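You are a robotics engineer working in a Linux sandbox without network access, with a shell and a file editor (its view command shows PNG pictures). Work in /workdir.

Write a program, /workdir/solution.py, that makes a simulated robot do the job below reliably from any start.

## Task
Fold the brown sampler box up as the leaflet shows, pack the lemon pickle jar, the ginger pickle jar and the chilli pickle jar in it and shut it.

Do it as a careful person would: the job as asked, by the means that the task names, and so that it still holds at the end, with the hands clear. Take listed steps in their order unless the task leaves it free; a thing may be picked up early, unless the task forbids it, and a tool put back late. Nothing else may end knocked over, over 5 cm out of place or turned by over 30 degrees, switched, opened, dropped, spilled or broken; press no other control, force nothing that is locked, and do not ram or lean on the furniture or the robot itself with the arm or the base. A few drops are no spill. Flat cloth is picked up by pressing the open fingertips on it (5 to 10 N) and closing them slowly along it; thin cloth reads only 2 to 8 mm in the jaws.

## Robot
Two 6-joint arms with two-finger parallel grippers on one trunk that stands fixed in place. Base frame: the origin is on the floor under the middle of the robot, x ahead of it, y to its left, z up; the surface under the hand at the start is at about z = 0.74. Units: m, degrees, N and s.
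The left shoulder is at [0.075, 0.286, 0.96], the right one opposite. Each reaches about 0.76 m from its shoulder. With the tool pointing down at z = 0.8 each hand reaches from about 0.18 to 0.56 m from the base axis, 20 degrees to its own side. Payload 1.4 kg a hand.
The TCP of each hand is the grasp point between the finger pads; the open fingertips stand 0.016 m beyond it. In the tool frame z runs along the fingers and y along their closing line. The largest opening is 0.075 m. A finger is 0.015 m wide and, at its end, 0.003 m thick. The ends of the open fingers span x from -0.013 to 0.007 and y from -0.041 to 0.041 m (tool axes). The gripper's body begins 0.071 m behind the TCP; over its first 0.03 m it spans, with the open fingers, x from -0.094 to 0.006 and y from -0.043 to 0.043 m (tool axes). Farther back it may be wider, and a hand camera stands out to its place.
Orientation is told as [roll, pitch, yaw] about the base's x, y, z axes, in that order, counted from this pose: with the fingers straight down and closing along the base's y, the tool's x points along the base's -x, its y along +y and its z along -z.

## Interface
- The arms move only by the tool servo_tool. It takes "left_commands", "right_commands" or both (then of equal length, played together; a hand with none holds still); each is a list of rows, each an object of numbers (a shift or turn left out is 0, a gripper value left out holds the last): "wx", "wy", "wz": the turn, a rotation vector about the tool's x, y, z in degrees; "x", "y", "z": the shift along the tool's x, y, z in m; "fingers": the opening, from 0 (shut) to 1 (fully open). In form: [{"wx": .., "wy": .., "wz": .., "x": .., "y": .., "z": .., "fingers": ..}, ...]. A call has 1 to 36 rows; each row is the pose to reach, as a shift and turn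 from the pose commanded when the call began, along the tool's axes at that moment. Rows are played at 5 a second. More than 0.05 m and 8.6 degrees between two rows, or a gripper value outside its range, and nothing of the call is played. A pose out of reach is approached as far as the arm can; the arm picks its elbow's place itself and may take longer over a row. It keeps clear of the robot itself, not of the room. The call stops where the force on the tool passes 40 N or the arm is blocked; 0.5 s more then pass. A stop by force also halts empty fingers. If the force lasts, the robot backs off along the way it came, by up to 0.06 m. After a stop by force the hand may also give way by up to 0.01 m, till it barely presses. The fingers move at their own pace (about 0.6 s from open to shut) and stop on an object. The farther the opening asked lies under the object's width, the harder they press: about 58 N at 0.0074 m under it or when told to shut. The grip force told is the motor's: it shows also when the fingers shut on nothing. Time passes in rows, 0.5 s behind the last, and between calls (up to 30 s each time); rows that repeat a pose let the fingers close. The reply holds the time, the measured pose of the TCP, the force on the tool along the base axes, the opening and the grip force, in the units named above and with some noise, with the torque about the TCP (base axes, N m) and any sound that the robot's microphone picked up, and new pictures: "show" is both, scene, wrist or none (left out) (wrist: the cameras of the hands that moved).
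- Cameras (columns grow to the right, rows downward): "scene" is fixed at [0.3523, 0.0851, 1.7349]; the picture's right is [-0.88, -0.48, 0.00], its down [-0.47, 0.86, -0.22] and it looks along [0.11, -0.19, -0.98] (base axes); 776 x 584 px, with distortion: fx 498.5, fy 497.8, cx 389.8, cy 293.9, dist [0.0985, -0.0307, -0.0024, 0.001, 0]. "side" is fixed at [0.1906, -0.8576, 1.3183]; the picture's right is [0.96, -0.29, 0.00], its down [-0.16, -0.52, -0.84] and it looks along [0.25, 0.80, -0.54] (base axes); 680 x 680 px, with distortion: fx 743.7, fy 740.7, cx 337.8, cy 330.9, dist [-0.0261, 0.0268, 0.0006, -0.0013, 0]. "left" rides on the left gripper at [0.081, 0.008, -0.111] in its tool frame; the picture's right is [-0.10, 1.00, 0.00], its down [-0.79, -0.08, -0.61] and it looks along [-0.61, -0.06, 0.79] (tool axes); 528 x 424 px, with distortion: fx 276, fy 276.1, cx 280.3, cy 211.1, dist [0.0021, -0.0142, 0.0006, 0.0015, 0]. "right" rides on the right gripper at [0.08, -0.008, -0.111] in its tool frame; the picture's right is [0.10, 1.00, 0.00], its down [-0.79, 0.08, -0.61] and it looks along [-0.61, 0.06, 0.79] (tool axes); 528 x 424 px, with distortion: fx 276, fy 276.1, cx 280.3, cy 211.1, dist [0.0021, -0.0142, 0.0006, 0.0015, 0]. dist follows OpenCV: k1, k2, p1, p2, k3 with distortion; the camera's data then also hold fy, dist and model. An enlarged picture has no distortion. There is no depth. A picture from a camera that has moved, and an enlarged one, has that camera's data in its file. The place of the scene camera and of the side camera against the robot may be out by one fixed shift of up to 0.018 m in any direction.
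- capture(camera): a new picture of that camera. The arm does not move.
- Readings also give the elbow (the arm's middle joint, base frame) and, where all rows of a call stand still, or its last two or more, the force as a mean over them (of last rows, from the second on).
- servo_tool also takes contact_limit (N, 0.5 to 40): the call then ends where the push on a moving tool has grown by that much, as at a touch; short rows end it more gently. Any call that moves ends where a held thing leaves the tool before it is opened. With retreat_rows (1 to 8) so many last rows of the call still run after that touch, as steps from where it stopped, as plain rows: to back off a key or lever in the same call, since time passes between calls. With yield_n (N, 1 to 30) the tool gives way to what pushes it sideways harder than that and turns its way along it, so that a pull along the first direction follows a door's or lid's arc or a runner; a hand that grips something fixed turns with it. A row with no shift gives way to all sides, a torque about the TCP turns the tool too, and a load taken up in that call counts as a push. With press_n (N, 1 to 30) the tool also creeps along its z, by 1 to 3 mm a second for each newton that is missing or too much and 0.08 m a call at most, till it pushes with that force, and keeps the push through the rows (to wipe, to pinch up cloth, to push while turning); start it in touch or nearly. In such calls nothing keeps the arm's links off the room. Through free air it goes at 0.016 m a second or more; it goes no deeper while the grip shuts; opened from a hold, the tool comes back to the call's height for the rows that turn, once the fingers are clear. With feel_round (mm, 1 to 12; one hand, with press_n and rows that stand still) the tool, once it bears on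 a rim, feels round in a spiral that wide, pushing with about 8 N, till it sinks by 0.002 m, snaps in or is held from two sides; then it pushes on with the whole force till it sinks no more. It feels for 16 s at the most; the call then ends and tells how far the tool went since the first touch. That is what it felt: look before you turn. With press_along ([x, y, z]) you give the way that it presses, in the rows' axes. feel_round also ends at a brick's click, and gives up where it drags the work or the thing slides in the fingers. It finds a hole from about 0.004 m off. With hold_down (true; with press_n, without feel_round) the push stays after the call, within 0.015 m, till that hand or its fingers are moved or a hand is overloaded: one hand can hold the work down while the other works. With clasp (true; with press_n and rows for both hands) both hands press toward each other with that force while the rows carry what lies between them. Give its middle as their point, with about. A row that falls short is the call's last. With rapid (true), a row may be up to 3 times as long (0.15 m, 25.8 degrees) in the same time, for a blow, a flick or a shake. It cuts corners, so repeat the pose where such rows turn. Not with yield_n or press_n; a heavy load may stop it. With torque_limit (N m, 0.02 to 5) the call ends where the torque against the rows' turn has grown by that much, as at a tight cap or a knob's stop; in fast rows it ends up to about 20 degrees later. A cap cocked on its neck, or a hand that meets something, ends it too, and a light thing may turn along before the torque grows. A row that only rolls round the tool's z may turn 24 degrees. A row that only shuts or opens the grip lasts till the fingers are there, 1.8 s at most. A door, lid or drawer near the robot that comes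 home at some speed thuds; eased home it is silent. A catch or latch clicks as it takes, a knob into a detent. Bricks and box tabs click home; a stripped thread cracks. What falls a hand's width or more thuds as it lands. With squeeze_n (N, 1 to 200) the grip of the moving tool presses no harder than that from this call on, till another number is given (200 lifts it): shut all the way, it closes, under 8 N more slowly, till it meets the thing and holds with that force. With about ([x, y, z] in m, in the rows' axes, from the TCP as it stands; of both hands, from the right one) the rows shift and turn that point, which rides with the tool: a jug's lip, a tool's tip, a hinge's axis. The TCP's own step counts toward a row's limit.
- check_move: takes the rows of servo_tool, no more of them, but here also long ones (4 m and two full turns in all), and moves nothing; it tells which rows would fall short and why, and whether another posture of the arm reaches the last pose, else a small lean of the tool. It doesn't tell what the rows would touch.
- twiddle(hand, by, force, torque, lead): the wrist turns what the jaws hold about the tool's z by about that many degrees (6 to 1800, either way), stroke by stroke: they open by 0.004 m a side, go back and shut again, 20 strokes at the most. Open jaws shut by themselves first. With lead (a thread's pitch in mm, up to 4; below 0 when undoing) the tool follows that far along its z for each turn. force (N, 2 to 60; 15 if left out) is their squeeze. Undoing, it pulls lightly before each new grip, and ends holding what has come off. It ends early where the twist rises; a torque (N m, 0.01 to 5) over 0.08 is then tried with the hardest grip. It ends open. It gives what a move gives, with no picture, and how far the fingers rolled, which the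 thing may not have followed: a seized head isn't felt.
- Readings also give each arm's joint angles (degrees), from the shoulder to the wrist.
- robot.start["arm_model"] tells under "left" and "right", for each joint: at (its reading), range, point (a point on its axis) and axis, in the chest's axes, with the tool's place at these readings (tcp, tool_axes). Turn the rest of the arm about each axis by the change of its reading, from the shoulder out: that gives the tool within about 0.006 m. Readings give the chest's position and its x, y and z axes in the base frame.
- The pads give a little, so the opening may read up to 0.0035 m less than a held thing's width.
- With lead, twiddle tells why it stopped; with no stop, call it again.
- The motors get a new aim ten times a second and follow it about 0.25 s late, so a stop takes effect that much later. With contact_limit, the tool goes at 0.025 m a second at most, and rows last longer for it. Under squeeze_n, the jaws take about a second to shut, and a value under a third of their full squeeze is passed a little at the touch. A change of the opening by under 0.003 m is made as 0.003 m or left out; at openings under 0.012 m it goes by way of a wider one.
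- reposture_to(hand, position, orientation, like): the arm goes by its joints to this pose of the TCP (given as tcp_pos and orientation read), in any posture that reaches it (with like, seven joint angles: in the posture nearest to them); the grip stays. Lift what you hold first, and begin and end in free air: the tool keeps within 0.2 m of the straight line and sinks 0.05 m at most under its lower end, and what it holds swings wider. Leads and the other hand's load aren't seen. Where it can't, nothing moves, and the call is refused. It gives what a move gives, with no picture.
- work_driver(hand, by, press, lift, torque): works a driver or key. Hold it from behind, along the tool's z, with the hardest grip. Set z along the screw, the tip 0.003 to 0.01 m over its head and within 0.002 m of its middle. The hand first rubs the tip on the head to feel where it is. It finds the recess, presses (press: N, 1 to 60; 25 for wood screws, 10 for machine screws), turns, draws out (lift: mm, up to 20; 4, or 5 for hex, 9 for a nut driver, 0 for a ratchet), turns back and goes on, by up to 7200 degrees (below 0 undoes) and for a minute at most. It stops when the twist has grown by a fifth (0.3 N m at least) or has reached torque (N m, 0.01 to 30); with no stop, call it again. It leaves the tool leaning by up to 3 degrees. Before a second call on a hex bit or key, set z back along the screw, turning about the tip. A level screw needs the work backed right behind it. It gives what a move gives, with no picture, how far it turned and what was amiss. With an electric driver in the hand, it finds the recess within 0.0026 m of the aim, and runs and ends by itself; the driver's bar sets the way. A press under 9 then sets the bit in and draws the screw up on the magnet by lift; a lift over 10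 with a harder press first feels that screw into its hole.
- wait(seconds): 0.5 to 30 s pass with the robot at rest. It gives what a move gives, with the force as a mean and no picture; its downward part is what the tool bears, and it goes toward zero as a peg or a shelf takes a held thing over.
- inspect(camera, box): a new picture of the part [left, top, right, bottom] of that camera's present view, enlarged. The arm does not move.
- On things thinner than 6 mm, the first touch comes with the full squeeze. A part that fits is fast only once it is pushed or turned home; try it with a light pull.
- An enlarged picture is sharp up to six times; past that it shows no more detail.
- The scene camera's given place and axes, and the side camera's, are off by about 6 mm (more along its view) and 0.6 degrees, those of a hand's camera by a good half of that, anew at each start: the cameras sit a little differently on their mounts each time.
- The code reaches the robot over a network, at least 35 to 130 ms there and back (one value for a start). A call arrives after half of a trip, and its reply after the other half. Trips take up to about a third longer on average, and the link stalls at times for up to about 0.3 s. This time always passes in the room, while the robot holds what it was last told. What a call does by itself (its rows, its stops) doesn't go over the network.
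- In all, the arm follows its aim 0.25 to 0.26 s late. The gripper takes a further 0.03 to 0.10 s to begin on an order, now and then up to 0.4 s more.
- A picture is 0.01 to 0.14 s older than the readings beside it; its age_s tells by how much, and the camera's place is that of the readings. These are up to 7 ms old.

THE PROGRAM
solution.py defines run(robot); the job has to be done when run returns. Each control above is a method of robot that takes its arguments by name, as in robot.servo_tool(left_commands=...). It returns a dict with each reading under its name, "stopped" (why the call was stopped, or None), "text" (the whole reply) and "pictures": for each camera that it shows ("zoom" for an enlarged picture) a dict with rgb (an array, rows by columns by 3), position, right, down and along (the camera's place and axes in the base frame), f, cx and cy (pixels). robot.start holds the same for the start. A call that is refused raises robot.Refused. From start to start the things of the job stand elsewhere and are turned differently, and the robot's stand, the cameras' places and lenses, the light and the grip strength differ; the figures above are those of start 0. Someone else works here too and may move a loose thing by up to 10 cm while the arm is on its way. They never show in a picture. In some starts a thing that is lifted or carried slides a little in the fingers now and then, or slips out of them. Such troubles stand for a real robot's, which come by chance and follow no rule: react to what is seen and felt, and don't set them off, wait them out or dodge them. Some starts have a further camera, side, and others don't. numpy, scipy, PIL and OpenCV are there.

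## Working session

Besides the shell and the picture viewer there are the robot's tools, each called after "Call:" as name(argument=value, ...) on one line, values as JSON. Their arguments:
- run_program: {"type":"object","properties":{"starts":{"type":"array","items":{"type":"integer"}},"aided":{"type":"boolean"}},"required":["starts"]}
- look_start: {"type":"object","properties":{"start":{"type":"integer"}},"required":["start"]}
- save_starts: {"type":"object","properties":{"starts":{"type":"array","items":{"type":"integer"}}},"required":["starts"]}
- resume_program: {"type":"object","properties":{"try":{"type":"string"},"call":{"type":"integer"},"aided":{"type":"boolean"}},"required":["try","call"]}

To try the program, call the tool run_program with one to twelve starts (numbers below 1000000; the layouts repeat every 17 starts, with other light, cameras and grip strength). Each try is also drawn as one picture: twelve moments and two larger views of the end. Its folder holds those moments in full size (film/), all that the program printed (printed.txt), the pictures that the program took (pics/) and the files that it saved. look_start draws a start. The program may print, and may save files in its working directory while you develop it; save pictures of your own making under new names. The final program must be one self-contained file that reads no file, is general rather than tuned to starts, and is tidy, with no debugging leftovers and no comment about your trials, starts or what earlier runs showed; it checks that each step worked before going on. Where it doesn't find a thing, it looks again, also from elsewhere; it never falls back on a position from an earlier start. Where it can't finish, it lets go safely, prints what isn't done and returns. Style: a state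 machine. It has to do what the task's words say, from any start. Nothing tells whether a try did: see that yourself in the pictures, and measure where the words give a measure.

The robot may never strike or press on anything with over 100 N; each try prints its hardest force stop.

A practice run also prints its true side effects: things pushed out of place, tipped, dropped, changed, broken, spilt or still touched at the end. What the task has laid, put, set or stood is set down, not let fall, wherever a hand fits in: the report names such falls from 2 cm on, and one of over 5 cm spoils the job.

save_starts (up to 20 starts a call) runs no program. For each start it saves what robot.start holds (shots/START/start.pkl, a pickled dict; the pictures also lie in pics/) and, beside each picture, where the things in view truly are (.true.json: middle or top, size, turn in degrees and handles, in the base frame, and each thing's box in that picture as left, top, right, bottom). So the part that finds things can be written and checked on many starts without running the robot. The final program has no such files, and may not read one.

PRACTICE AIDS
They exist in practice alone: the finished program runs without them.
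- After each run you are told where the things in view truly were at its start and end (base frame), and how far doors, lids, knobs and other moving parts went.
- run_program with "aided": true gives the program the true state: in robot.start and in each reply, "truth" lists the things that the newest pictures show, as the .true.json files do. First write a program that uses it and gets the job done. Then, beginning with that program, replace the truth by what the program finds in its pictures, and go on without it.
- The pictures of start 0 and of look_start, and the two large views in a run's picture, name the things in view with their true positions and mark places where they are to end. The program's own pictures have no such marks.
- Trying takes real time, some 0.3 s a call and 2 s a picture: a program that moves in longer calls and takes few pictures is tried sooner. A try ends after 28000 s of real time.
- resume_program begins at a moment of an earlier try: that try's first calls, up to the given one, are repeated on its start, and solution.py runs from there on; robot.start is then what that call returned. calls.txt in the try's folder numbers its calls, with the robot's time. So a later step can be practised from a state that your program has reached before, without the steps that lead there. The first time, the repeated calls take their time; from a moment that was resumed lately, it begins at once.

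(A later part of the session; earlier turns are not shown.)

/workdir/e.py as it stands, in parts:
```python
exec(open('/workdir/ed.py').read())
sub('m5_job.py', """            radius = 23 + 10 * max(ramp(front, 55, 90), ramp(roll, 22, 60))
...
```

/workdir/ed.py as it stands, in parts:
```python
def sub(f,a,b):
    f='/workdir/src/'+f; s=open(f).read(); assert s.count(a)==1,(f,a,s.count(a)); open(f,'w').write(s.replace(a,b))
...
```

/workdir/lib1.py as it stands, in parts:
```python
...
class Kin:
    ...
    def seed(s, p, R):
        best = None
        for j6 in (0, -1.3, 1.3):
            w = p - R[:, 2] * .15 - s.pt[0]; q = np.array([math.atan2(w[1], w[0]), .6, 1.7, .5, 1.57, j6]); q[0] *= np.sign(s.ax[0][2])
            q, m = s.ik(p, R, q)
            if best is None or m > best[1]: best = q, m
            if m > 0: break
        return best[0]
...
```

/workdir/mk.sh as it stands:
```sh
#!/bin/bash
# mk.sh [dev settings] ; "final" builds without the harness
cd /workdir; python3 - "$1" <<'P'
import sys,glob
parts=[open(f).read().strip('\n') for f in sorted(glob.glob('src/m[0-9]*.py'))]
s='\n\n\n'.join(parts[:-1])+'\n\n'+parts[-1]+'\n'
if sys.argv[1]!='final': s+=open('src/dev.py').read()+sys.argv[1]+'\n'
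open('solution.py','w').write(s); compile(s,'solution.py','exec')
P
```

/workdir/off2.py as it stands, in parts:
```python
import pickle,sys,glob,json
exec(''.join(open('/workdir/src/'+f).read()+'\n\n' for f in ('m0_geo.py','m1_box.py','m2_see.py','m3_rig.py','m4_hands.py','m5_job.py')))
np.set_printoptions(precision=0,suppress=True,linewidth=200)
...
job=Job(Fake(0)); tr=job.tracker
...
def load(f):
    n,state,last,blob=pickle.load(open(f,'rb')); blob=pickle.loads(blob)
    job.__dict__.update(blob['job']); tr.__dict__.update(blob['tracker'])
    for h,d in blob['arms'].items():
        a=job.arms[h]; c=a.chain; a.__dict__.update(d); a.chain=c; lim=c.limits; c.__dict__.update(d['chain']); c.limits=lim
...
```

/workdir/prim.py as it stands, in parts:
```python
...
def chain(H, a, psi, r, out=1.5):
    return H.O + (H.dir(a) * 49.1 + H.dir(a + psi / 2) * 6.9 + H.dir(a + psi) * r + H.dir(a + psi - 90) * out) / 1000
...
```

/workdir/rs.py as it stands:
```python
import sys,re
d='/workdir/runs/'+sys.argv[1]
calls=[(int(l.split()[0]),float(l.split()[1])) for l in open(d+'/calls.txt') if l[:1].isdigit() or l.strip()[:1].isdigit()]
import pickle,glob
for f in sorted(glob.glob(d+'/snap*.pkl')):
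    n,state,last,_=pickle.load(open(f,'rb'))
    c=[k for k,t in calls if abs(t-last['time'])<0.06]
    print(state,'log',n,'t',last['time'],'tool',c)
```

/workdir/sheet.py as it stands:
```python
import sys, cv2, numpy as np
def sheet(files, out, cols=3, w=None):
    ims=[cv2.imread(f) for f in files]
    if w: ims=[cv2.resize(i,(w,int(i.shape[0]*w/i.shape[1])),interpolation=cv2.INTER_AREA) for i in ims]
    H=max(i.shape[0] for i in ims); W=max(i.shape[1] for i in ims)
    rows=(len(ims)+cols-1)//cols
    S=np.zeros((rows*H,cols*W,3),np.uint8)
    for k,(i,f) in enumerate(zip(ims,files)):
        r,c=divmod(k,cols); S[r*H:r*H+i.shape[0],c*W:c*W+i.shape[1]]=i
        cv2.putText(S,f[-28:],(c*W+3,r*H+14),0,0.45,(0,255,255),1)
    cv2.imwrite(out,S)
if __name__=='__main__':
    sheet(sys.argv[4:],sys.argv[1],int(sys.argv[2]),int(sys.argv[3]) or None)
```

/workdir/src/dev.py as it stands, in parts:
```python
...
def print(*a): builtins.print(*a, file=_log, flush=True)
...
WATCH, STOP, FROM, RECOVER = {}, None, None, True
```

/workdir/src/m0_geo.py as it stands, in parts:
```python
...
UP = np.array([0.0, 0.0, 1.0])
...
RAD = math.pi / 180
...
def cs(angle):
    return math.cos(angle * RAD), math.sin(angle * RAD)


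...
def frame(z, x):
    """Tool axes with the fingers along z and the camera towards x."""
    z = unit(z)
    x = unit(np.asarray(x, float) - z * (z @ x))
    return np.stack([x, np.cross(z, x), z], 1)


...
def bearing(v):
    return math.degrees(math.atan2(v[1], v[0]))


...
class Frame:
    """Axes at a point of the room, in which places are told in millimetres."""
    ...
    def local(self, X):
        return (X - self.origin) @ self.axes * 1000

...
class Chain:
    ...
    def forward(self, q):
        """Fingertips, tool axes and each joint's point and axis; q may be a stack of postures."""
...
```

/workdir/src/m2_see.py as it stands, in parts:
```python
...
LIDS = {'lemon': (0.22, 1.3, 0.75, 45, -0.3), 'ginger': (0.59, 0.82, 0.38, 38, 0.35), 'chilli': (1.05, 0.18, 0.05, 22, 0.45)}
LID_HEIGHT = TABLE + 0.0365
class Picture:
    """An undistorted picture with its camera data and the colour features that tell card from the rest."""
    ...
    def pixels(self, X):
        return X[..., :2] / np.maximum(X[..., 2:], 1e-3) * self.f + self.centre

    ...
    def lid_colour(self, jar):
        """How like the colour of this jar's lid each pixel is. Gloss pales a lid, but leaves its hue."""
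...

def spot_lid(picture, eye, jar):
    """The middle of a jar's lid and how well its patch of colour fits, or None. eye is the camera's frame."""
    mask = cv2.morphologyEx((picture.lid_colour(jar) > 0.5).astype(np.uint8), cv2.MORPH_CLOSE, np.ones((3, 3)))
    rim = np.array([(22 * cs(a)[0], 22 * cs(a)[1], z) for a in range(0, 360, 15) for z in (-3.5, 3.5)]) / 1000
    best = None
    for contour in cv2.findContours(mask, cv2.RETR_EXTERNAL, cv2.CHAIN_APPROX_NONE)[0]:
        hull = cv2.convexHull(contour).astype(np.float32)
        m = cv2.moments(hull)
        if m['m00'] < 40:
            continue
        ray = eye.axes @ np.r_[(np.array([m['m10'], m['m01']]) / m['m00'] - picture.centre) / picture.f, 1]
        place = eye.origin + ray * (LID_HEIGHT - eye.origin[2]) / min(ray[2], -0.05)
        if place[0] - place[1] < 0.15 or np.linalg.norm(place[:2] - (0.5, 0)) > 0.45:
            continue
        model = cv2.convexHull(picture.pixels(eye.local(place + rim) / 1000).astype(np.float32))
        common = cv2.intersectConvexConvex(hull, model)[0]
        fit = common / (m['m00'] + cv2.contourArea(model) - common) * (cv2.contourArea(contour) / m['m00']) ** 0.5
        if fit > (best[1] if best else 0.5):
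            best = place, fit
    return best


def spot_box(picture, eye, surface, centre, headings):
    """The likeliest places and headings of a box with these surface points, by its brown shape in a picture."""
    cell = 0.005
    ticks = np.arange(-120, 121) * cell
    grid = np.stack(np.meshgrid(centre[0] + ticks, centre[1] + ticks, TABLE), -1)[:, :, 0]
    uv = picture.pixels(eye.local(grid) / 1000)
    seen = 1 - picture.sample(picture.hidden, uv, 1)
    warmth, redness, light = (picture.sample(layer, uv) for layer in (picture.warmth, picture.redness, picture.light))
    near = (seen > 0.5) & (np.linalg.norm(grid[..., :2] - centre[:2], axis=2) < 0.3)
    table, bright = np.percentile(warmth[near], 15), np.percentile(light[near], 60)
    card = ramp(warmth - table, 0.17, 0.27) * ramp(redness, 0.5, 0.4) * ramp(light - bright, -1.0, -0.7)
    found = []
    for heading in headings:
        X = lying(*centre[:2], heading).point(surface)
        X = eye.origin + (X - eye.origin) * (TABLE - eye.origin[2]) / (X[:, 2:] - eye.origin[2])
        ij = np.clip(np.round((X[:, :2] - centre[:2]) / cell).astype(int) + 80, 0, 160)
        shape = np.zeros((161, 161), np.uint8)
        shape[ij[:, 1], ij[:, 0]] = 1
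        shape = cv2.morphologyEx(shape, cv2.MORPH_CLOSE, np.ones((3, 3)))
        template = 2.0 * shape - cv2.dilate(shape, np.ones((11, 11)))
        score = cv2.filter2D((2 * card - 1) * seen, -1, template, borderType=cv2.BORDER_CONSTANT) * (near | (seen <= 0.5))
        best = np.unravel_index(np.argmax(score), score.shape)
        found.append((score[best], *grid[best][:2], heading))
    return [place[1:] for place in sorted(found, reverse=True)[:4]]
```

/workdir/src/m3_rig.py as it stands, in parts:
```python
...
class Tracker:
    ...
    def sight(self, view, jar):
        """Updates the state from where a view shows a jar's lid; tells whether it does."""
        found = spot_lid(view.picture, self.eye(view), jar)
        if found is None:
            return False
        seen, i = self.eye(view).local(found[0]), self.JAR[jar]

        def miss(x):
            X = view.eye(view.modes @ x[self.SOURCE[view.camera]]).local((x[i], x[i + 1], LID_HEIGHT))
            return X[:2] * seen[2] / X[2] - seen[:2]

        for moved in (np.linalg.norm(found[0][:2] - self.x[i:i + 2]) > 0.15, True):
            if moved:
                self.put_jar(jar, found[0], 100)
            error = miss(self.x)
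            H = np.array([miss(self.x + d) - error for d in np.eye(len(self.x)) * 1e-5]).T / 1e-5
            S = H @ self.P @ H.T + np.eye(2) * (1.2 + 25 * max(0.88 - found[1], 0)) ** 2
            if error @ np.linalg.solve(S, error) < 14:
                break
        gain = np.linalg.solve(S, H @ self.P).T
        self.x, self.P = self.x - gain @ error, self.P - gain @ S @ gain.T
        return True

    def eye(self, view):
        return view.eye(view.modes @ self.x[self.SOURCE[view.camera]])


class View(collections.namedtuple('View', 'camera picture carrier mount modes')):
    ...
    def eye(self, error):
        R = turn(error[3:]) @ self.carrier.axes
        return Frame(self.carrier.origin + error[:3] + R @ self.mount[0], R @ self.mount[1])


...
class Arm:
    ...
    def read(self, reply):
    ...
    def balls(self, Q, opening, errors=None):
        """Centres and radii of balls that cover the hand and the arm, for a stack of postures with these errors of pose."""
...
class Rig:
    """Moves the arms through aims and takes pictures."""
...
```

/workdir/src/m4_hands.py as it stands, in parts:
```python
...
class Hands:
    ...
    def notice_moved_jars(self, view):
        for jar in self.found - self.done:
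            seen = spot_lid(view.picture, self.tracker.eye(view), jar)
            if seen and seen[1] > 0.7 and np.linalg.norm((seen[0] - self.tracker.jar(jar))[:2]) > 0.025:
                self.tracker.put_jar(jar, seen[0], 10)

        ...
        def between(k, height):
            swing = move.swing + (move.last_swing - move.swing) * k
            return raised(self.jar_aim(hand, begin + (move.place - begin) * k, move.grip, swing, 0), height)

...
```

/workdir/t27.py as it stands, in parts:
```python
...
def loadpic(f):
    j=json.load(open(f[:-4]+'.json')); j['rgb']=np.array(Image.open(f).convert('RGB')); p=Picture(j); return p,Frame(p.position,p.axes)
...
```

View /workdir/v/a.png

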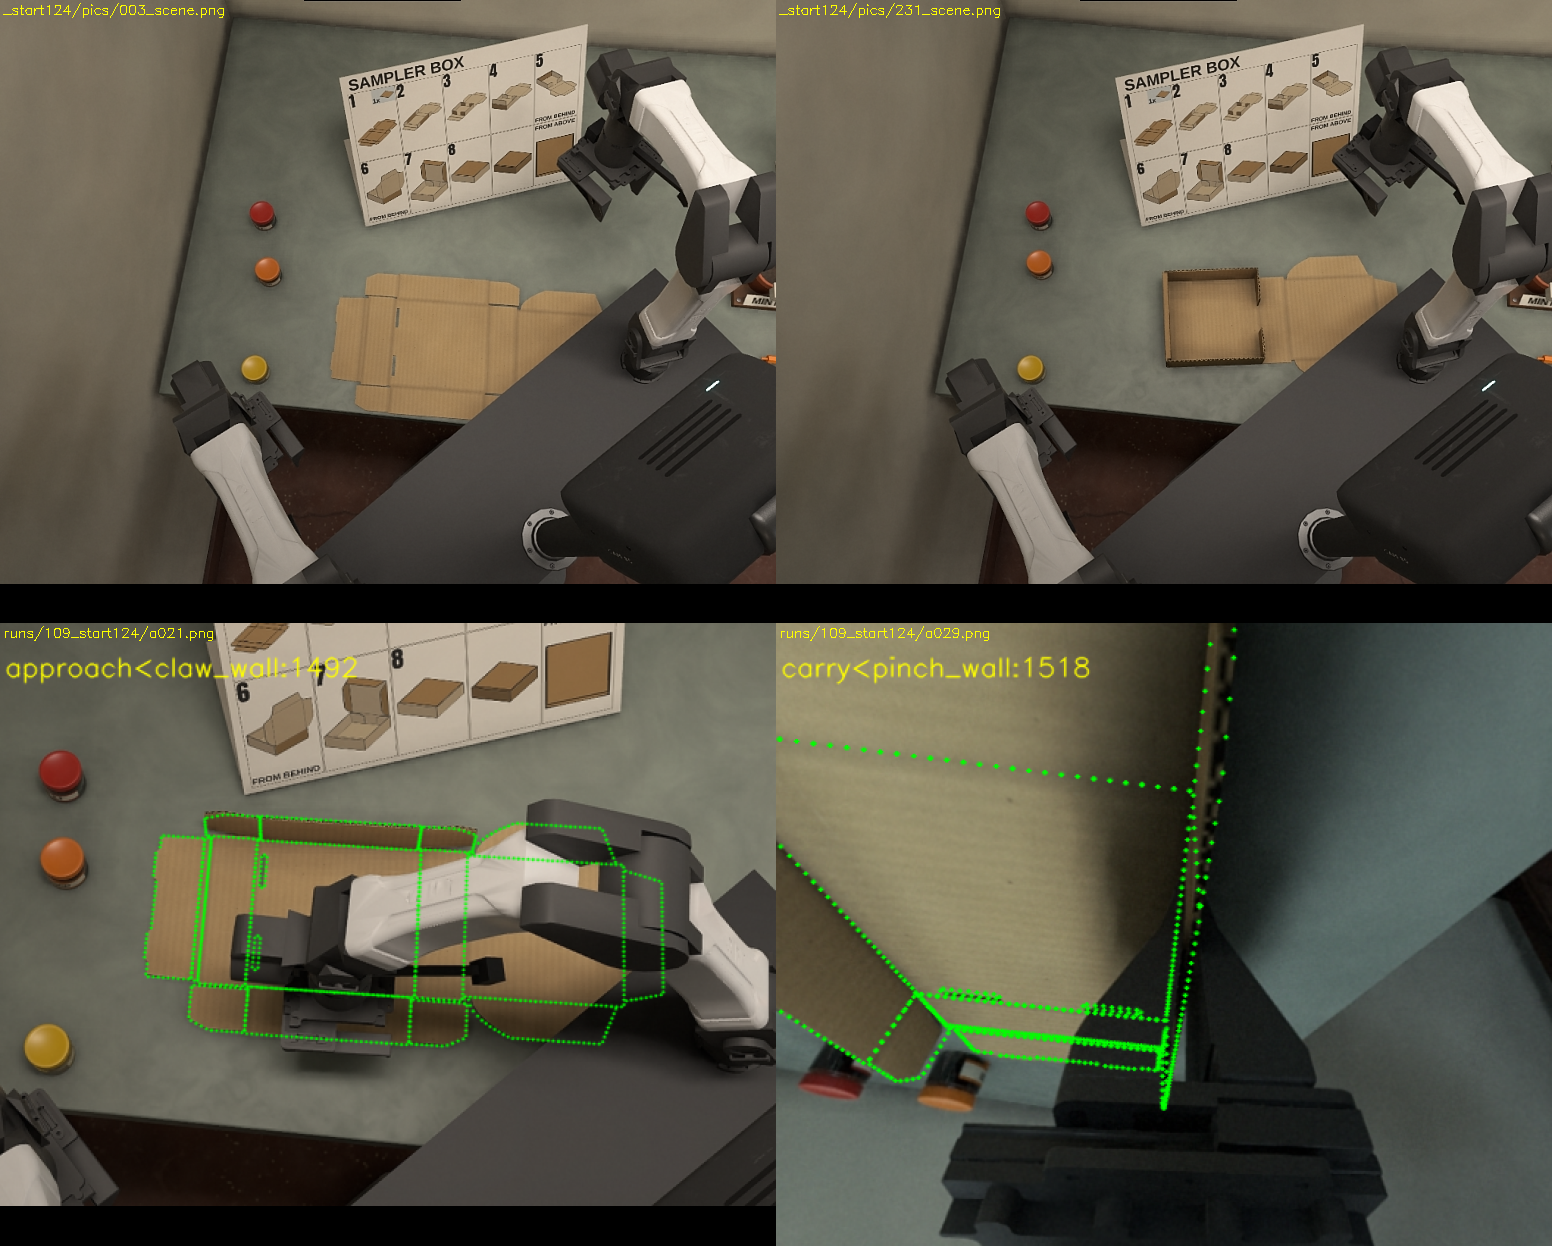

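```bash
cd /workdir && cat > t42.py <<'P'
import json,glob,cv2,numpy as np,sys
c=json.load(open('runs/109_start124/pics/003_scene.json'))
K=np.array([[c['f'],0,c['cx']],[0,c.get('fy',c['f']),c['cy']],[0,0,1]]); A=np.array([c['right'],c['down'],c['along']]); o=np.array(c['position'])
def at(u,v,z):
    p=cv2.undistortPoints(np.array([[[u,v]]],float),K,np.array(c['dist']))[0,0]; r=A.T@np.r_[p,1]; return (o+r*(z-o[2])/r[2]).round(3)
print(at(366,225,.74),at(560,183,.74),at(340,77,1.002),at(587,25,1.002),at(344,139,.74))
P
python3 t42.py; grep -l "leant" runs/*/log.txt | xargs grep -H "leant" | cut -c1-160
```

```text
[ 0.566 -0.136  0.74 ] [ 0.4   -0.484  0.74 ] [ 0.705 -0.201  1.002] [ 0.525 -0.58   1.002] [ 0.739 -0.216  0.74 ]
runs/074_start12/log.txt:   ! the left forearm leant on something, up to 42 N | head pan, tilt: [-14.9, 61.5] | hardest press of base, trunk or arm so far: 31 N
runs/074_start12/log.txt:   ! the left forearm leant on something, up to 6 N | head pan, tilt: [-14.9, 61.5] | hardest press of base, trunk or arm so far: 31 N
runs/074_start12/log.txt:   ! the left forearm leant on something, up to 6 N | head pan, tilt: [-14.9, 61.5] | hardest press of base, trunk or arm so far: 31 N
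runs/074_start12/log.txt:   ! the left forearm leant on something, up to 6 N | head pan, tilt: [-14.9, 61.5] | hardest press of base, trunk or arm so far: 31 N
runs/074_start12/log.txt:   ! the left forearm leant on something, up to 7 N | head pan, tilt: [-14.9, 61.5] | hardest press of base, trunk or arm so far: 31 N
runs/074_start12/log.txt:   ! the left forearm leant on something, up to 5 N | head pan, tilt: [-14.9, 61.5] | hardest press of base, trunk or arm so far: 31 N
runs/074_start12/log.txt:   ! the left forearm leant on something, up to 7 N | head pan, tilt: [-14.9, 61.5] | hardest press of base, trunk or arm so far: 31 N
runs/074_start12/log.txt:   ! the left forearm leant on something, up to 6 N | head pan, tilt: [-14.9, 61.5] | hardest press of base, trunk or arm so far: 31 N
runs/074_start12/log.txt:   ! the left forearm leant on something, up to 7 N | head pan, tilt: [-14.9, 61.5] | hardest press of base, trunk or arm so far: 31 N
runs/074_start12/log.txt:   ! the left forearm leant on something, up to 6 N | head pan, tilt: [-14.9, 61.5] | hardest press of base, trunk or arm so far: 31 N
runs/074_start12/log.txt:   ! the left forearm leant on something, up to 5 N | head pan, tilt: [-14.9, 61.5] | hardest press of base, trunk or arm so far: 31 N
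runs/074_start12/log.txt:   ! the left forearm leant on something, up to 6 N | head pan, tilt: [-14.9, 61.5] | hardest press of base, trunk or arm so far: 31 N
runs/074_start12/log.txt:   ! the left forearm leant on something, up to 7 N | head pan, tilt: [-14.9, 61.5] | hardest press of base, trunk or arm so far: 31 N
runs/074_start12/log.txt:   ! the left forearm leant on something, up to 7 N | head pan, tilt: [-14.9, 61.5] | hardest press of base, trunk or arm so far: 31 N
runs/074_start12/log.txt:   ! the left forearm leant on something, up to 6 N | head pan, tilt: [-14.9, 61.5] | hardest press of base, trunk or arm so far: 31 N
runs/074_start12/log.txt:   ! the left forearm leant on something, up to 6 N | head pan, tilt: [-14.9, 61.5] | hardest press of base, trunk or arm so far: 31 N
runs/074_start12/log.txt:   ! the left forearm leant on something, up to 6 N | head pan, tilt: [-14.9, 61.5] | hardest press of base, trunk or arm so far: 31 N
runs/074_start12/log.txt:   ! the left forearm leant on something, up to 6 N | head pan, tilt: [-14.9, 61.5] | hardest press of base, trunk or arm so far: 31 N
runs/074_start12/log.txt:   ! the left forearm leant on something, up to 6 N | head pan, tilt: [-14.9, 61.5] | hardest press of base, trunk or arm so far: 31 N
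runs/074_start12/log.txt:   ! the left forearm leant on something, up to 6 N | head pan, tilt: [-14.9, 61.5] | hardest press of base, trunk or arm so far: 31 N
runs/074_start12/log.txt:   ! the left forearm leant on something, up to 6 N | head pan, tilt: [-14.9, 61.5] | hardest press of base, trunk or arm so far: 31 N
runs/074_start12/log.txt:   ! the left forearm leant on something, up to 6 N | head pan, tilt: [-14.9, 61.5] | hardest press of base, trunk or arm so far: 31 N
runs/074_start12/log.txt:   ! the left forearm leant on something, up to 6 N | head pan, tilt: [-14.9, 61.5] | hardest press of base, trunk or arm so far: 31 N
runs/074_start12/log.txt:   ! the left forearm leant on something, up to 6 N | head pan, tilt: [-14.9, 61.5] | hardest press of base, trunk or arm so far: 31 N
runs/074_start12/log.txt:   ! the left forearm leant on something, up to 7 N | head pan, tilt: [-14.9, 61.5] | hardest press of base, trunk or arm so far: 31 N
runs/074_start12/log.txt:   ! right hand OOR: row 4 (row 4: joint 4 at its end (1 is at the shoulder); short by 0.022 m and 0.0 degrees) | the left forearm lean
runs/074_start12/log.txt:   ! the left forearm leant on something, up to 7 N | head pan, tilt: [-14.9, 61.5] | hardest press of base, trunk or arm so far: 31 N
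runs/074_start2/log.txt:   ! the left forearm leant on something, up to 18 N | stopped in row 9 (left hand): the arm was blocked
runs/074_start9/log.txt:   ! the left forearm leant on something, up to 18 N
runs/074_start9/log.txt:   ! the left forearm leant on something, up to 8 N
runs/074_start9/log.txt:   ! the left forearm leant on something, up to 7 N
runs/074_start9/log.txt:   ! the left forearm leant on something, up to 7 N
runs/074_start9/log.txt:   ! the left forearm leant on something, up to 7 N
runs/074_start9/log.txt:   ! the left forearm leant on something, up to 7 N
runs/074_start9/log.txt:   ! the left forearm leant on something, up to 8 N
runs/074_start9/log.txt:   ! the left forearm leant on something, up to 7 N
runs/074_start9/log.txt:   ! the left forearm leant on something, up to 7 N
runs/074_start9/log.txt:   ! the left forearm leant on something, up to 8 N
runs/074_start9/log.txt:   ! the left forearm leant on something, up to 8 N
runs/074_start9/log.txt:   ! the left forearm leant on something, up to 8 N
runs/074_start9/log.txt:   ! the left forearm leant on something, up to 8 N
runs/074_start9/log.txt:   ! the left forearm leant on something, up to 8 N
runs/074_start9/log.txt:   ! the left forearm leant on something, up to 7 N
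runs/074_start9/log.txt:   ! the left forearm leant on something, up to 7 N
runs/074_start9/log.txt:   ! the left forearm leant on something, up to 8 N
runs/074_start9/log.txt:   ! the left forearm leant on something, up to 8 N
runs/074_start9/log.txt:   ! the left forearm leant on something, up to 8 N
runs/074_start9/log.txt:   ! the left forearm leant on something, up to 7 N
runs/074_start9/log.txt:   ! the left forearm leant on something, up to 8 N
runs/074_start9/log.txt:   ! the left forearm leant on something, up to 7 N
runs/074_start9/log.txt:   ! the left forearm leant on something, up to 8 N
runs/074_start9/log.txt:   ! the left forearm leant on something, up to 9 N
runs/074_start9/log.txt:   ! the left forearm leant on something, up to 8 N
runs/074_start9/log.txt:   ! the left forearm leant on something, up to 8 N
runs/074_start9/log.txt:   ! the left forearm leant on something, up to 26 N | stopped in row 3 (left hand): the arm was blocked
runs/074_start9/log.txt:   ! the left forearm leant on something, up to 12 N | stopped in row 2 (left hand): the arm was blocked
runs/099_start22/log.txt:   ! claw_wall:1437 the right forearm leant on something, up to 12 N | head pan, tilt: [3.5, 61.1]
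runs/099_start22/log.txt:   ! claw_wall:1439 the right forearm leant on something, up to 12 N | head pan, tilt: [3.5, 61.1]
runs/099_start22/log.txt:   ! claw_wall:1437 the right forearm leant on something, up to 18 N | head pan, tilt: [3.5, 61.1]
runs/099_start22/log.txt:   ! claw_wall:1439 the right forearm leant on something, up to 21 N | head pan, tilt: [3.5, 61.1]
runs/109_start124/log.txt:   ! claw_wall:1503 the right forearm leant on something, up to 15 N
runs/109_start124/log.txt:   ! claw_wall:1504 the right forearm leant on something, up to 12 N
```

```bash
cd /workdir && python3 rs.py 109_start124 | sed -n 9,11p; cat > x9.py <<'P'
_call=Rig.call
def call(s,control,**k):
    r=_call(s,control,**k)
    if 'leant' in r['text']:
        print([l for l in r['text'].split('\n') if 'lean' in l or 'press' in l or 'right_elbow' in l or 'right_joint' in l])
        for cam in ('scene','side','left'):
            try: cv2.imwrite('L%d_%s.png'%(s.robot.n,cam), s.robot.capture(camera=cam)['pictures'][cam]['rgb'][:,:,::-1])
            except Exception as e: print(e)
    return r
Rig.call=call
WATCH={};RECOVER=False;FROM='claw_wall';STOP='pinch_wall'
P
./mk.sh "$(cat x9.py)"
```

```text
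claw_wall log 60 t 123.3 tool [58]
claw_wall log 69 t 153.2 tool [68, 69]
claw_wall log 77 t 171.6 tool [76]
```

Call:
resume_program(try="109_start124", call=68)

```text
start 124: the program ran to its end; ended at 172 s after 16 calls; force stops 0; side effects: none; picture: runs/111_start124/film.png
truly, at the start (base frame, m): brown sampler box middle [0.308, -0.092, 0.741], turned 136.0 degrees; lemon pickle jar middle [0.474, 0.193, 0.76], turned 18.0 degrees; brown sampler box inside top [0.307, -0.093, 0.743], turned 136.0 degrees; ginger pickle jar middle [0.609, 0.067, 0.76], turned -161.0 degrees; chilli pickle jar middle [0.706, 0.008, 0.76], turned -179.0 degrees; brown sampler box left side middle [0.385, -0.165, 0.741], turned to 0.0 degrees (shut 90.0, open 0.0); brown sampler box back wall middle [0.231, -0.172, 0.741], turned to -0.0 degrees (shut 90.0, open 0.0); brown sampler box front wall middle [0.385, -0.011, 0.741], turned to -0.0 degrees (shut 90.0, open 0.0); brown sampler box right side middle [0.231, -0.018, 0.741], turned to 0.0 degrees (shut 90.0, open 0.0); brown sampler box left back ear middle [0.308, -0.245, 0.741], turned to 0.0 degrees (shut 90.0, open 0.0); brown sampler box left front ear middle [0.462, -0.083, 0.741], turned to -0.0 degrees (shut 90.0, open 0.0); brown sampler box wall top middle [0.404, 0.009, 0.741], turned to -0.0 degrees (shut 90.0, open 0.0); brown sampler box right front ear middle [0.309, 0.063, 0.741], turned to -0.0 degrees (shut 90.0, open 0.0); brown sampler box right back ear middle [0.155, -0.099, 0.741], turned to 0.0 degrees (shut 90.0, open 0.0); brown sampler box inner wall middle [0.423, 0.029, 0.741], turned to 0.0 degrees (shut 90.0, open 0.0); brown sampler box lid middle [0.158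, -0.249, 0.741], turned to 0.0 degrees (shut 90.0, open 0.0)
truly, at the end (base frame, m): brown sampler box middle [0.403, -0.116, 0.741], turned 137.0 degrees; lemon pickle jar middle [0.474, 0.193, 0.76], turned 18.0 degrees; brown sampler box inside top [0.402, -0.117, 0.743], turned 137.0 degrees; ginger pickle jar middle [0.625, 0.065, 0.76], turned -160.0 degrees; chilli pickle jar middle [0.706, 0.008, 0.76], turned -179.0 degrees; brown sampler box right side middle [0.333, -0.051, 0.762], turned to 55.1 degrees (shut 90.0, open 0.0); brown sampler box right back ear middle [0.258, -0.132, 0.762], turned to 1.1 degrees (shut 90.0, open 0.0); brown sampler box back wall middle [0.327, -0.198, 0.742], turned to 0.2 degrees (shut 90.0, open 0.0); brown sampler box right front ear middle [0.409, 0.031, 0.762], turned to 0.2 degrees (shut 90.0, open 0.0); brown sampler box right lid wing middle [0.182, -0.212, 0.742], turned to 0.2 degrees (shut 90.0, open 0.0); brown sampler box left side middle [0.464, -0.173, 0.766], turned to 85.8 degrees (shut 90.0, open 0.0); brown sampler box left back ear middle [0.391, -0.256, 0.766], turned to -7.3 degrees (shut 90.0, open 0.0); brown sampler box front wall middle [0.479, -0.035, 0.742], turned to 0.8 degrees (shut 90.0, open 0.0); brown sampler box lid middle [0.255, -0.275, 0.742], turned to -0.2 degrees (shut 90.0, open 0.0); brown sampler box wall top middle [0.497, -0.014, 0.742], turned to -0.1 degrees (shut 90.0, open 0.0); brown sampler box inner wall middle [0.516, 0.006, 0.743], turned to -0.1 degrees (shut 90.0, open 0.0)
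truly, parts that move: brown sampler box left side turns from 90 (shut) to 0 (open) degrees: 0 at the start, 0 to 144.3 on the way, 85.8 at the end; brown sampler box back wall turns from 90 (shut) to 0 (open) degrees: -0 at the start, -0 to 0.7 on the way, 0.2 at the end; brown sampler box front wall turns from 90 (shut) to 0 (open) degrees: -0 at the start, -0 to 0.8 on the way, 0.8 at the end; brown sampler box right side turns from 90 (shut) to 0 (open) degrees: 0 at the start, 0 to 106.3 on the way, 55.1 at the end; brown sampler box left back ear turns from 90 (shut) to 0 (open) degrees: 0 at the start, -18.8 to 0.3 on the way, -7.3 at the end; brown sampler box left front ear turns from 90 (shut) to 0 (open) degrees: -0 at the start, -18.4 to -0 on the way, -7 at the end; brown sampler box wall top turns from 90 (shut) to 0 (open) degrees: -0 at the start, -0.1 to -0 on the way, -0.1 at the end; brown sampler box right front ear turns from 90 (shut) to 0 (open) degrees: -0 at the start, -0 to 0.3 on the way, 0.2 at the end
```

```bash
cd /workdir && R=runs/111_start124; cat $R/log.txt | cut -c1-300; ls $R/L*; python3 sheet.py v/a.png 2 776 $(ls $R/L*png | head -2)
```

```text
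resumed 0.0006 /workdir/runs/109_start124/snap069.pkl
== claw_wall call 69 t153 cpu0
   ! claw_wall:1503 the right forearm leant on something, up to 12 N
['right_joint angles: [21.5, 58.6, 0.0, 87.9, 60.9, 43.6, -41.4]', 'right_elbow: [0.288, -0.21, 1.098]', 'the right forearm leant on something, up to 12 N']
   ! claw_wall:1504 the right forearm leant on something, up to 12 N
['right_joint angles: [46.9, 29.5, 0.0, 110.6, 36.3, 93.3, -1.6]', 'right_elbow: [0.1632, -0.1901, 1.1899]', 'the right forearm leant on something, up to 12 N']
  a1 R claw_wall:1506 0:6.0/0.81 [Nwa 52]
== claw_wall call 83 t170 cpu2
== pinch_wall call 85 t172 cpu2
END call 85 t172 cpu2
runs/111_start124/L75_scene.png
runs/111_start124/L76_side.png
runs/111_start124/L77_left.png
runs/111_start124/L79_scene.png
runs/111_start124/L80_side.png
runs/111_start124/L81_left.png
```

View /workdir/v/a.png

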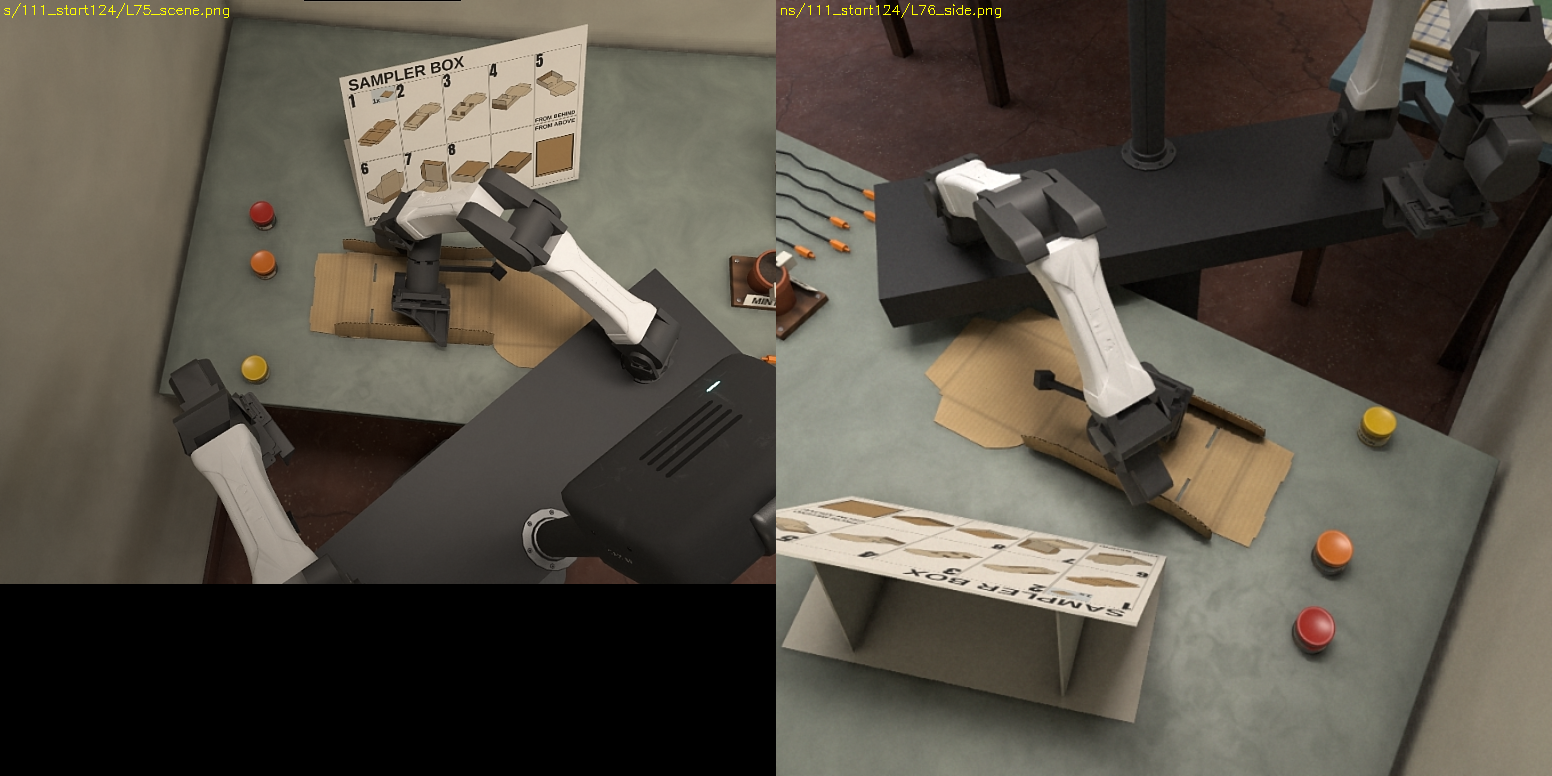

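```bash
cd /workdir && cat > t43.py <<'P'
from t27 import *
np.set_printoptions(precision=1)
load('runs/109_start124/snap069.pkl'); arm=job.arms['right']
q=np.array([21.5,58.6,87.9,60.9,43.6,-41.4])*RAD
tip,R,P,A=arm.chain.forward(q); print(P*1000,A,tip*1000)
ims=[]
for cam,f in (('scene','L75_scene'),('side','L76_side')):
    j=json.load(open(sorted(glob.glob('runs/109_start124/pics/*_%s.json'%cam))[0])); j['rgb']=np.array(Image.open('runs/111_start124/'+f+'.png').convert('RGB')); p=Picture(j); eye=Frame(p.position,p.axes)
    C,r=arm.balls(q[None],30); X=eye.local(C[0])/1000; im=cv2.resize(p.rgb[:,:,::-1],None,fx=3,fy=3,interpolation=cv2.INTER_CUBIC)
    for x,rr in zip(X,r):
        if rr>.02: cv2.circle(im,tuple((p.pixels(x)*3).astype(int).tolist()),int(rr*p.f/x[2]*3),(0,255,0),1)
    for k in (3,4,5):
        a,b=(tuple((p.pixels(eye.local(P[k]+A[k]*s)/1000)*3).astype(int).tolist()) for s in (0,.1)); cv2.line(im,a,b,(0,0,255) if k==4 else (255,0,0),2); cv2.circle(im,a,5,(0,255,255),-1)
    c=(p.pixels(eye.local(P[4])/1000)*3).astype(int); ims.append(im[c[1]-350:c[1]+350,c[0]-350:c[0]+350])
cv2.imwrite('v/a.png',np.hstack(ims))
P
python3 t43.py
```

```text
[[  60.  -300.1  919. ]
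 [  78.6 -292.8  959.9]
 [ 288.2 -210.2 1097.4]
 [ 460.6 -142.3  926.2]
 [ 461.6 -141.9  842.4]
 [ 409.1 -135.1  838.9]] [[ 0.   0.   1. ]
 [-0.4  0.9  0. ]
 [-0.4  0.9  0. ]
 [-0.4  0.9  0. ]
 [-0.8 -0.3  0.5]
 [-0.6  0.6 -0.6]] [297.7 -86.1 745.4]
```

View /workdir/v/a.png

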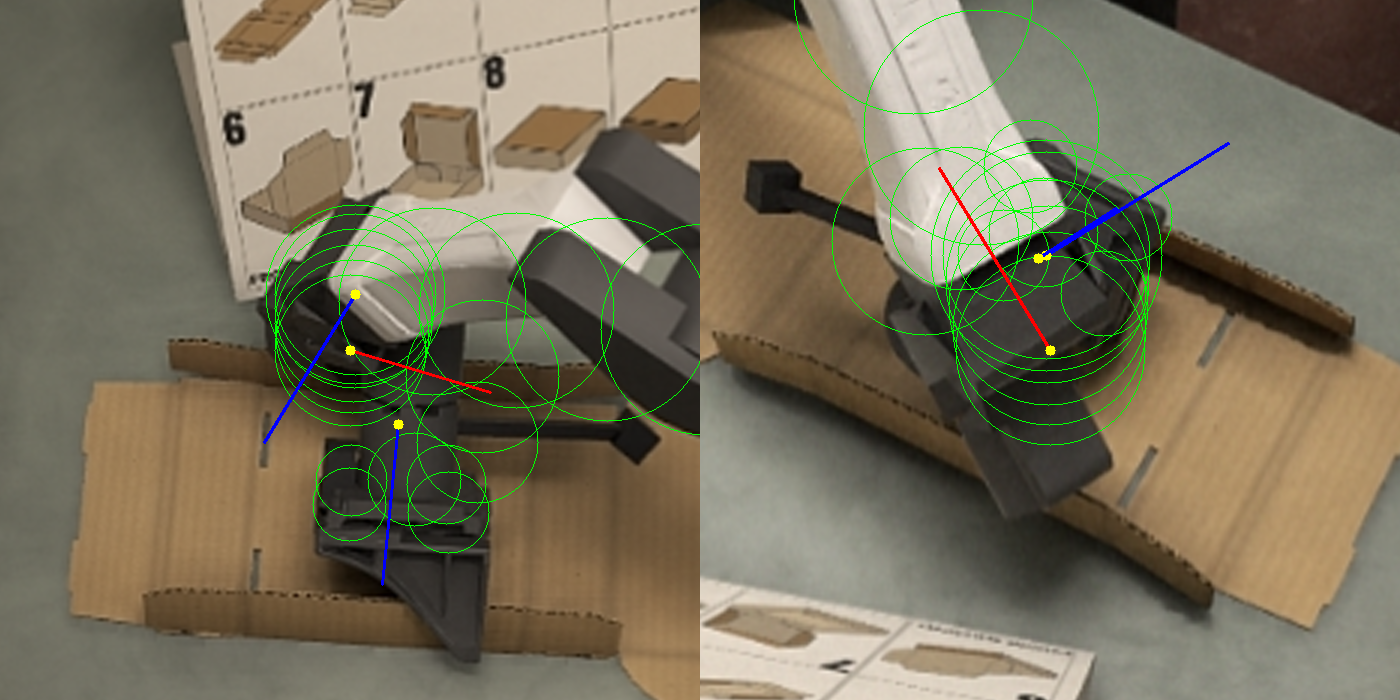

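```bash
cd /workdir && for s in 120 123 124 126; do echo $s; grep "press_lid:" runs/109_start$s/trace.txt | grep -v "travel"; grep -o "top=[0-9]*\|inn=[0-9]*\|^== [a-z_]*" runs/109_start$s/log.txt | tr '\n' ' ' | sed 's/.*lock_front/lock_front/; s/== //g'; echo; done; R=runs/109_start123; python3 sheet.py v/a.png 3 528 $(ls $R/a*.png | tail -3) $(ls runs/109_start120/a*.png | tail -3)
```

```text
120
389 press_lid:1956 r tip[61.  1. 79.] F[-1.  0. -2.] |3| w0.0 g42
390 press_lid:1956 r tip[86. -1. 80.] F[-4.  1. -1.] |4| w0.0 g43
lock_front top=73 back_wall top=80 inn=99 crease_lid inn=102 wings flap pack pack pack pack lower_lid tuck_flap press_lid inspect top=89 inn=91 
123
315 press_lid:1956 r tip[60.  0. 78.] F[-1.  2. -1.] |2| w0.0 g38
316 press_lid:1956 r tip[85. -0. 79.] F[ 8. -4. -1.] |9| w0.0 g38
lock_front top=73 inn=107 back_wall top=80 inn=99 crease_lid inn=102 wings flap pack top=77 pack pack pack lower_lid tuck_flap press_lid inspect 
124
375 press_lid:1956 r tip[60.  1. 78.] F[ 5. -3. -1.] |6| w0.0 g43
376 press_lid:1956 r tip[85.  0. 77.] F[-4.  3. -2.] |5| w0.0 g44
lock_front back_wall top=79 inn=100 crease_lid top=76 inn=104 wings flap pack pack pack pack pack lower_lid tuck_flap press_lid inspect top=78 inn=102 
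126
323 press_lid:1956 r tip[60.  1. 79.] F[-2.  1. -2.] |3| w0.0 g44
324 press_lid:1956 r tip[85.  1. 79.] F[-4.  2. -1.] |5| w0.0 g44
lock_front top=74 inn=106 back_wall top=79 inn=100 crease_lid inn=103 wings flap pack top=76 pack pack pack lower_lid tuck_flap press_lid inspect 
```

View /workdir/v/a.png

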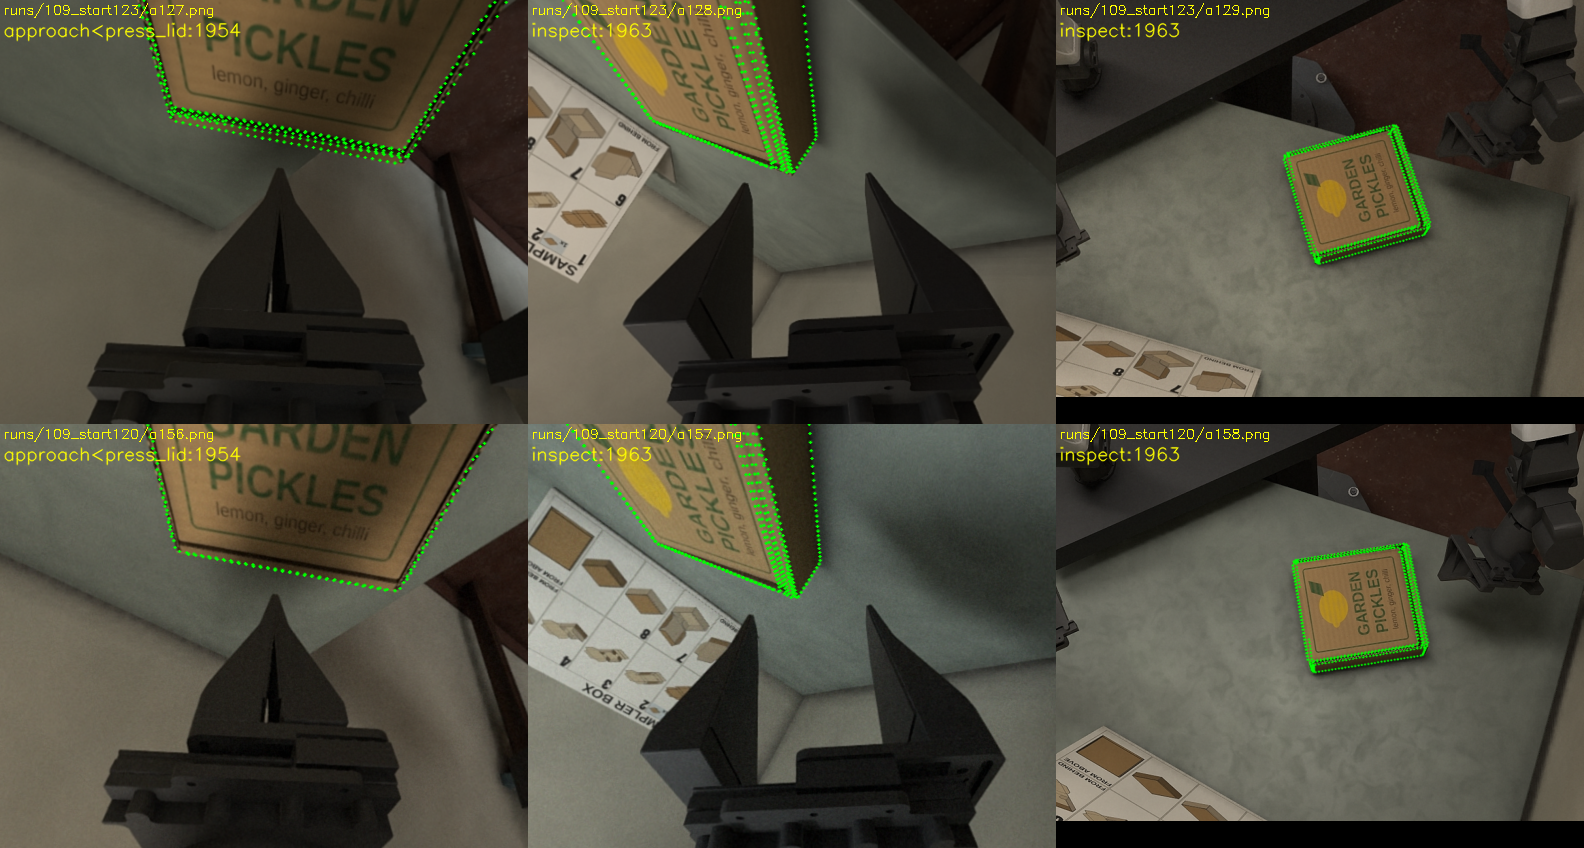

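```bash
cd /workdir && cat ed.py; python3 - <<'P'
exec(open('/workdir/ed.py').read())
between('m2_see.py','def spot_lid(picture, eye, jar):','def spot_box(','''def lid_rim(*heights):
    return np.array([(22 * cs(a)[0], 22 * cs(a)[1], z) for a in range(0, 360, 15) for z in heights]) / 1000


def spot_lid(picture, eye, jar):
    """The middle of a jar's lid and how uncertain that is in millimetres, or None. eye is the camera's frame."""
    mask = cv2.morphologyEx((picture.lid_colour(jar) > 0.5).astype(np.uint8), cv2.MORPH_CLOSE, np.ones((3, 3)))
    best = 0.5, None
    for contour in cv2.findContours(mask, cv2.RETR_EXTERNAL, cv2.CHAIN_APPROX_NONE)[0]:
        hull = cv2.convexHull(contour).astype(np.float32)
        m = cv2.moments(hull)
        if m['m00'] < 40:
            continue
        ray = eye.axes @ np.r_[(np.array([m['m10'], m['m01']]) / m['m00'] - picture.centre) / picture.f, 1]
        place = eye.origin + ray * (LID_HEIGHT - eye.origin[2]) / min(ray[2], -0.05)
        if place[0] - place[1] < 0.15 or np.linalg.norm(place[:2] - (0.5, 0)) > 0.45:
            continue
        model = cv2.convexHull(picture.pixels(eye.local(place + lid_rim(-3.5, 3.5)) / 1000).astype(np.float32))
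        common = cv2.intersectConvexConvex(hull, model)[0]
        fit = common / (m['m00'] + cv2.contourArea(model) - common) * (cv2.contourArea(contour) / m['m00']) ** 0.5
        if fit > best[0]:
            best = fit, (place, hull[:, 0])
    return best[1] and fit_rim(picture, eye, *best[1])


def fit_rim(picture, eye, place, patch):
    """Lays a lid's upper rim on the outline of its patch of colour, on the side away from the jar's label."""
    def pixels(X):
        return picture.pixels(eye.local(X) / 1000)

    def misses(place):
        return (pixels(place + lid_rim(3)) @ normals).max(0) - (patch @ normals).max(0) - 0.5

    normals = np.array([cs(bearing(pixels(place + UP * 0.01) - pixels(place)) + a) for a in range(-90, 91, 15)]).T
    for _ in range(3):
        slopes = np.array([misses(place + step) - misses(place) for step in np.eye(3)[:2] / 1000]).T
        place = place - np.r_[np.linalg.lstsq(slopes, misses(place), rcond=None)[0], 0] / 1000
    return place, 1 + 2 * np.sqrt(np.mean(misses(place) ** 2)) * eye.local(place)[2] / picture.f


''')
sub('m3_rig.py',"(1.2 + 25 * max(0.88 - found[1], 0)) ** 2","found[1] ** 2")
sub('m4_hands.py',"seen[1] > 0.7 and","seen[1] < 6 and")
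P
cat > t44.py <<'P'
from t27 import *
import sys,random
S=[];random.seed(1)
F=[f for f in glob.glob('runs/109_*/pics/*.png') if 'side' not in f]; random.shuffle(F)
for f in F[:260]+['runs/109_start121/pics/327_left.png']:
    p,eye=loadpic(f)
    for jar in LIDS:
        r=spot_lid(p,eye,jar)
        if r:
            X=eye.local(r[0])/1000; uv=p.pixels(X); h=36/X[2]*p.f/1000; k=55/h
            im=cv2.warpAffine(p.rgb[:,:,::-1],np.array([[k,0,55-k*uv[0]],[0,k,55-k*uv[1]]]),(110,110),flags=cv2.INTER_CUBIC)
            for w in (p.pixels(eye.local(r[0]+lid_rim(3))/1000)-uv)*k+55: cv2.circle(im,tuple(w.round().astype(int).tolist()),1,(0,255,0),-1)
            cv2.putText(im,'%.1f %s'%(r[1],f.split('_')[-1][0]),(0,12),0,.45,(255,255,255)); S.append((r[1],im,X[2]))
print(len(S),np.percentile([s[0] for s in S],[10,50,75,90,97])*10)
last=S[-1]; S.sort(key=lambda s:-s[0]); near=[s for s in S if s[2]<.2]
P=S[:24]+S[24::max(1,len(S)//12)][:11]+[last]+near[::max(1,len(near)//12)][:12]
cv2.imwrite('v/a.png',np.vstack([np.hstack([s[1] for s in P[i:i+12]]) for i in range(0,48,12)]))
P
python3 t44.py
```

```text
def sub(f,a,b):
    f='/workdir/src/'+f; s=open(f).read(); assert s.count(a)==1,(f,a,s.count(a)); open(f,'w').write(s.replace(a,b))
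def between(f,a,b,new):
    f='/workdir/src/'+f; s=open(f).read(); assert s.count(a)==1,(f,a,s.count(a)); i=s.index(a); j=len(s) if b is None else s.index(b,i+1); open(f,'w').write(s[:i]+new+s[j:])
440 [ 14.  20.  31.  52. 114.]
```

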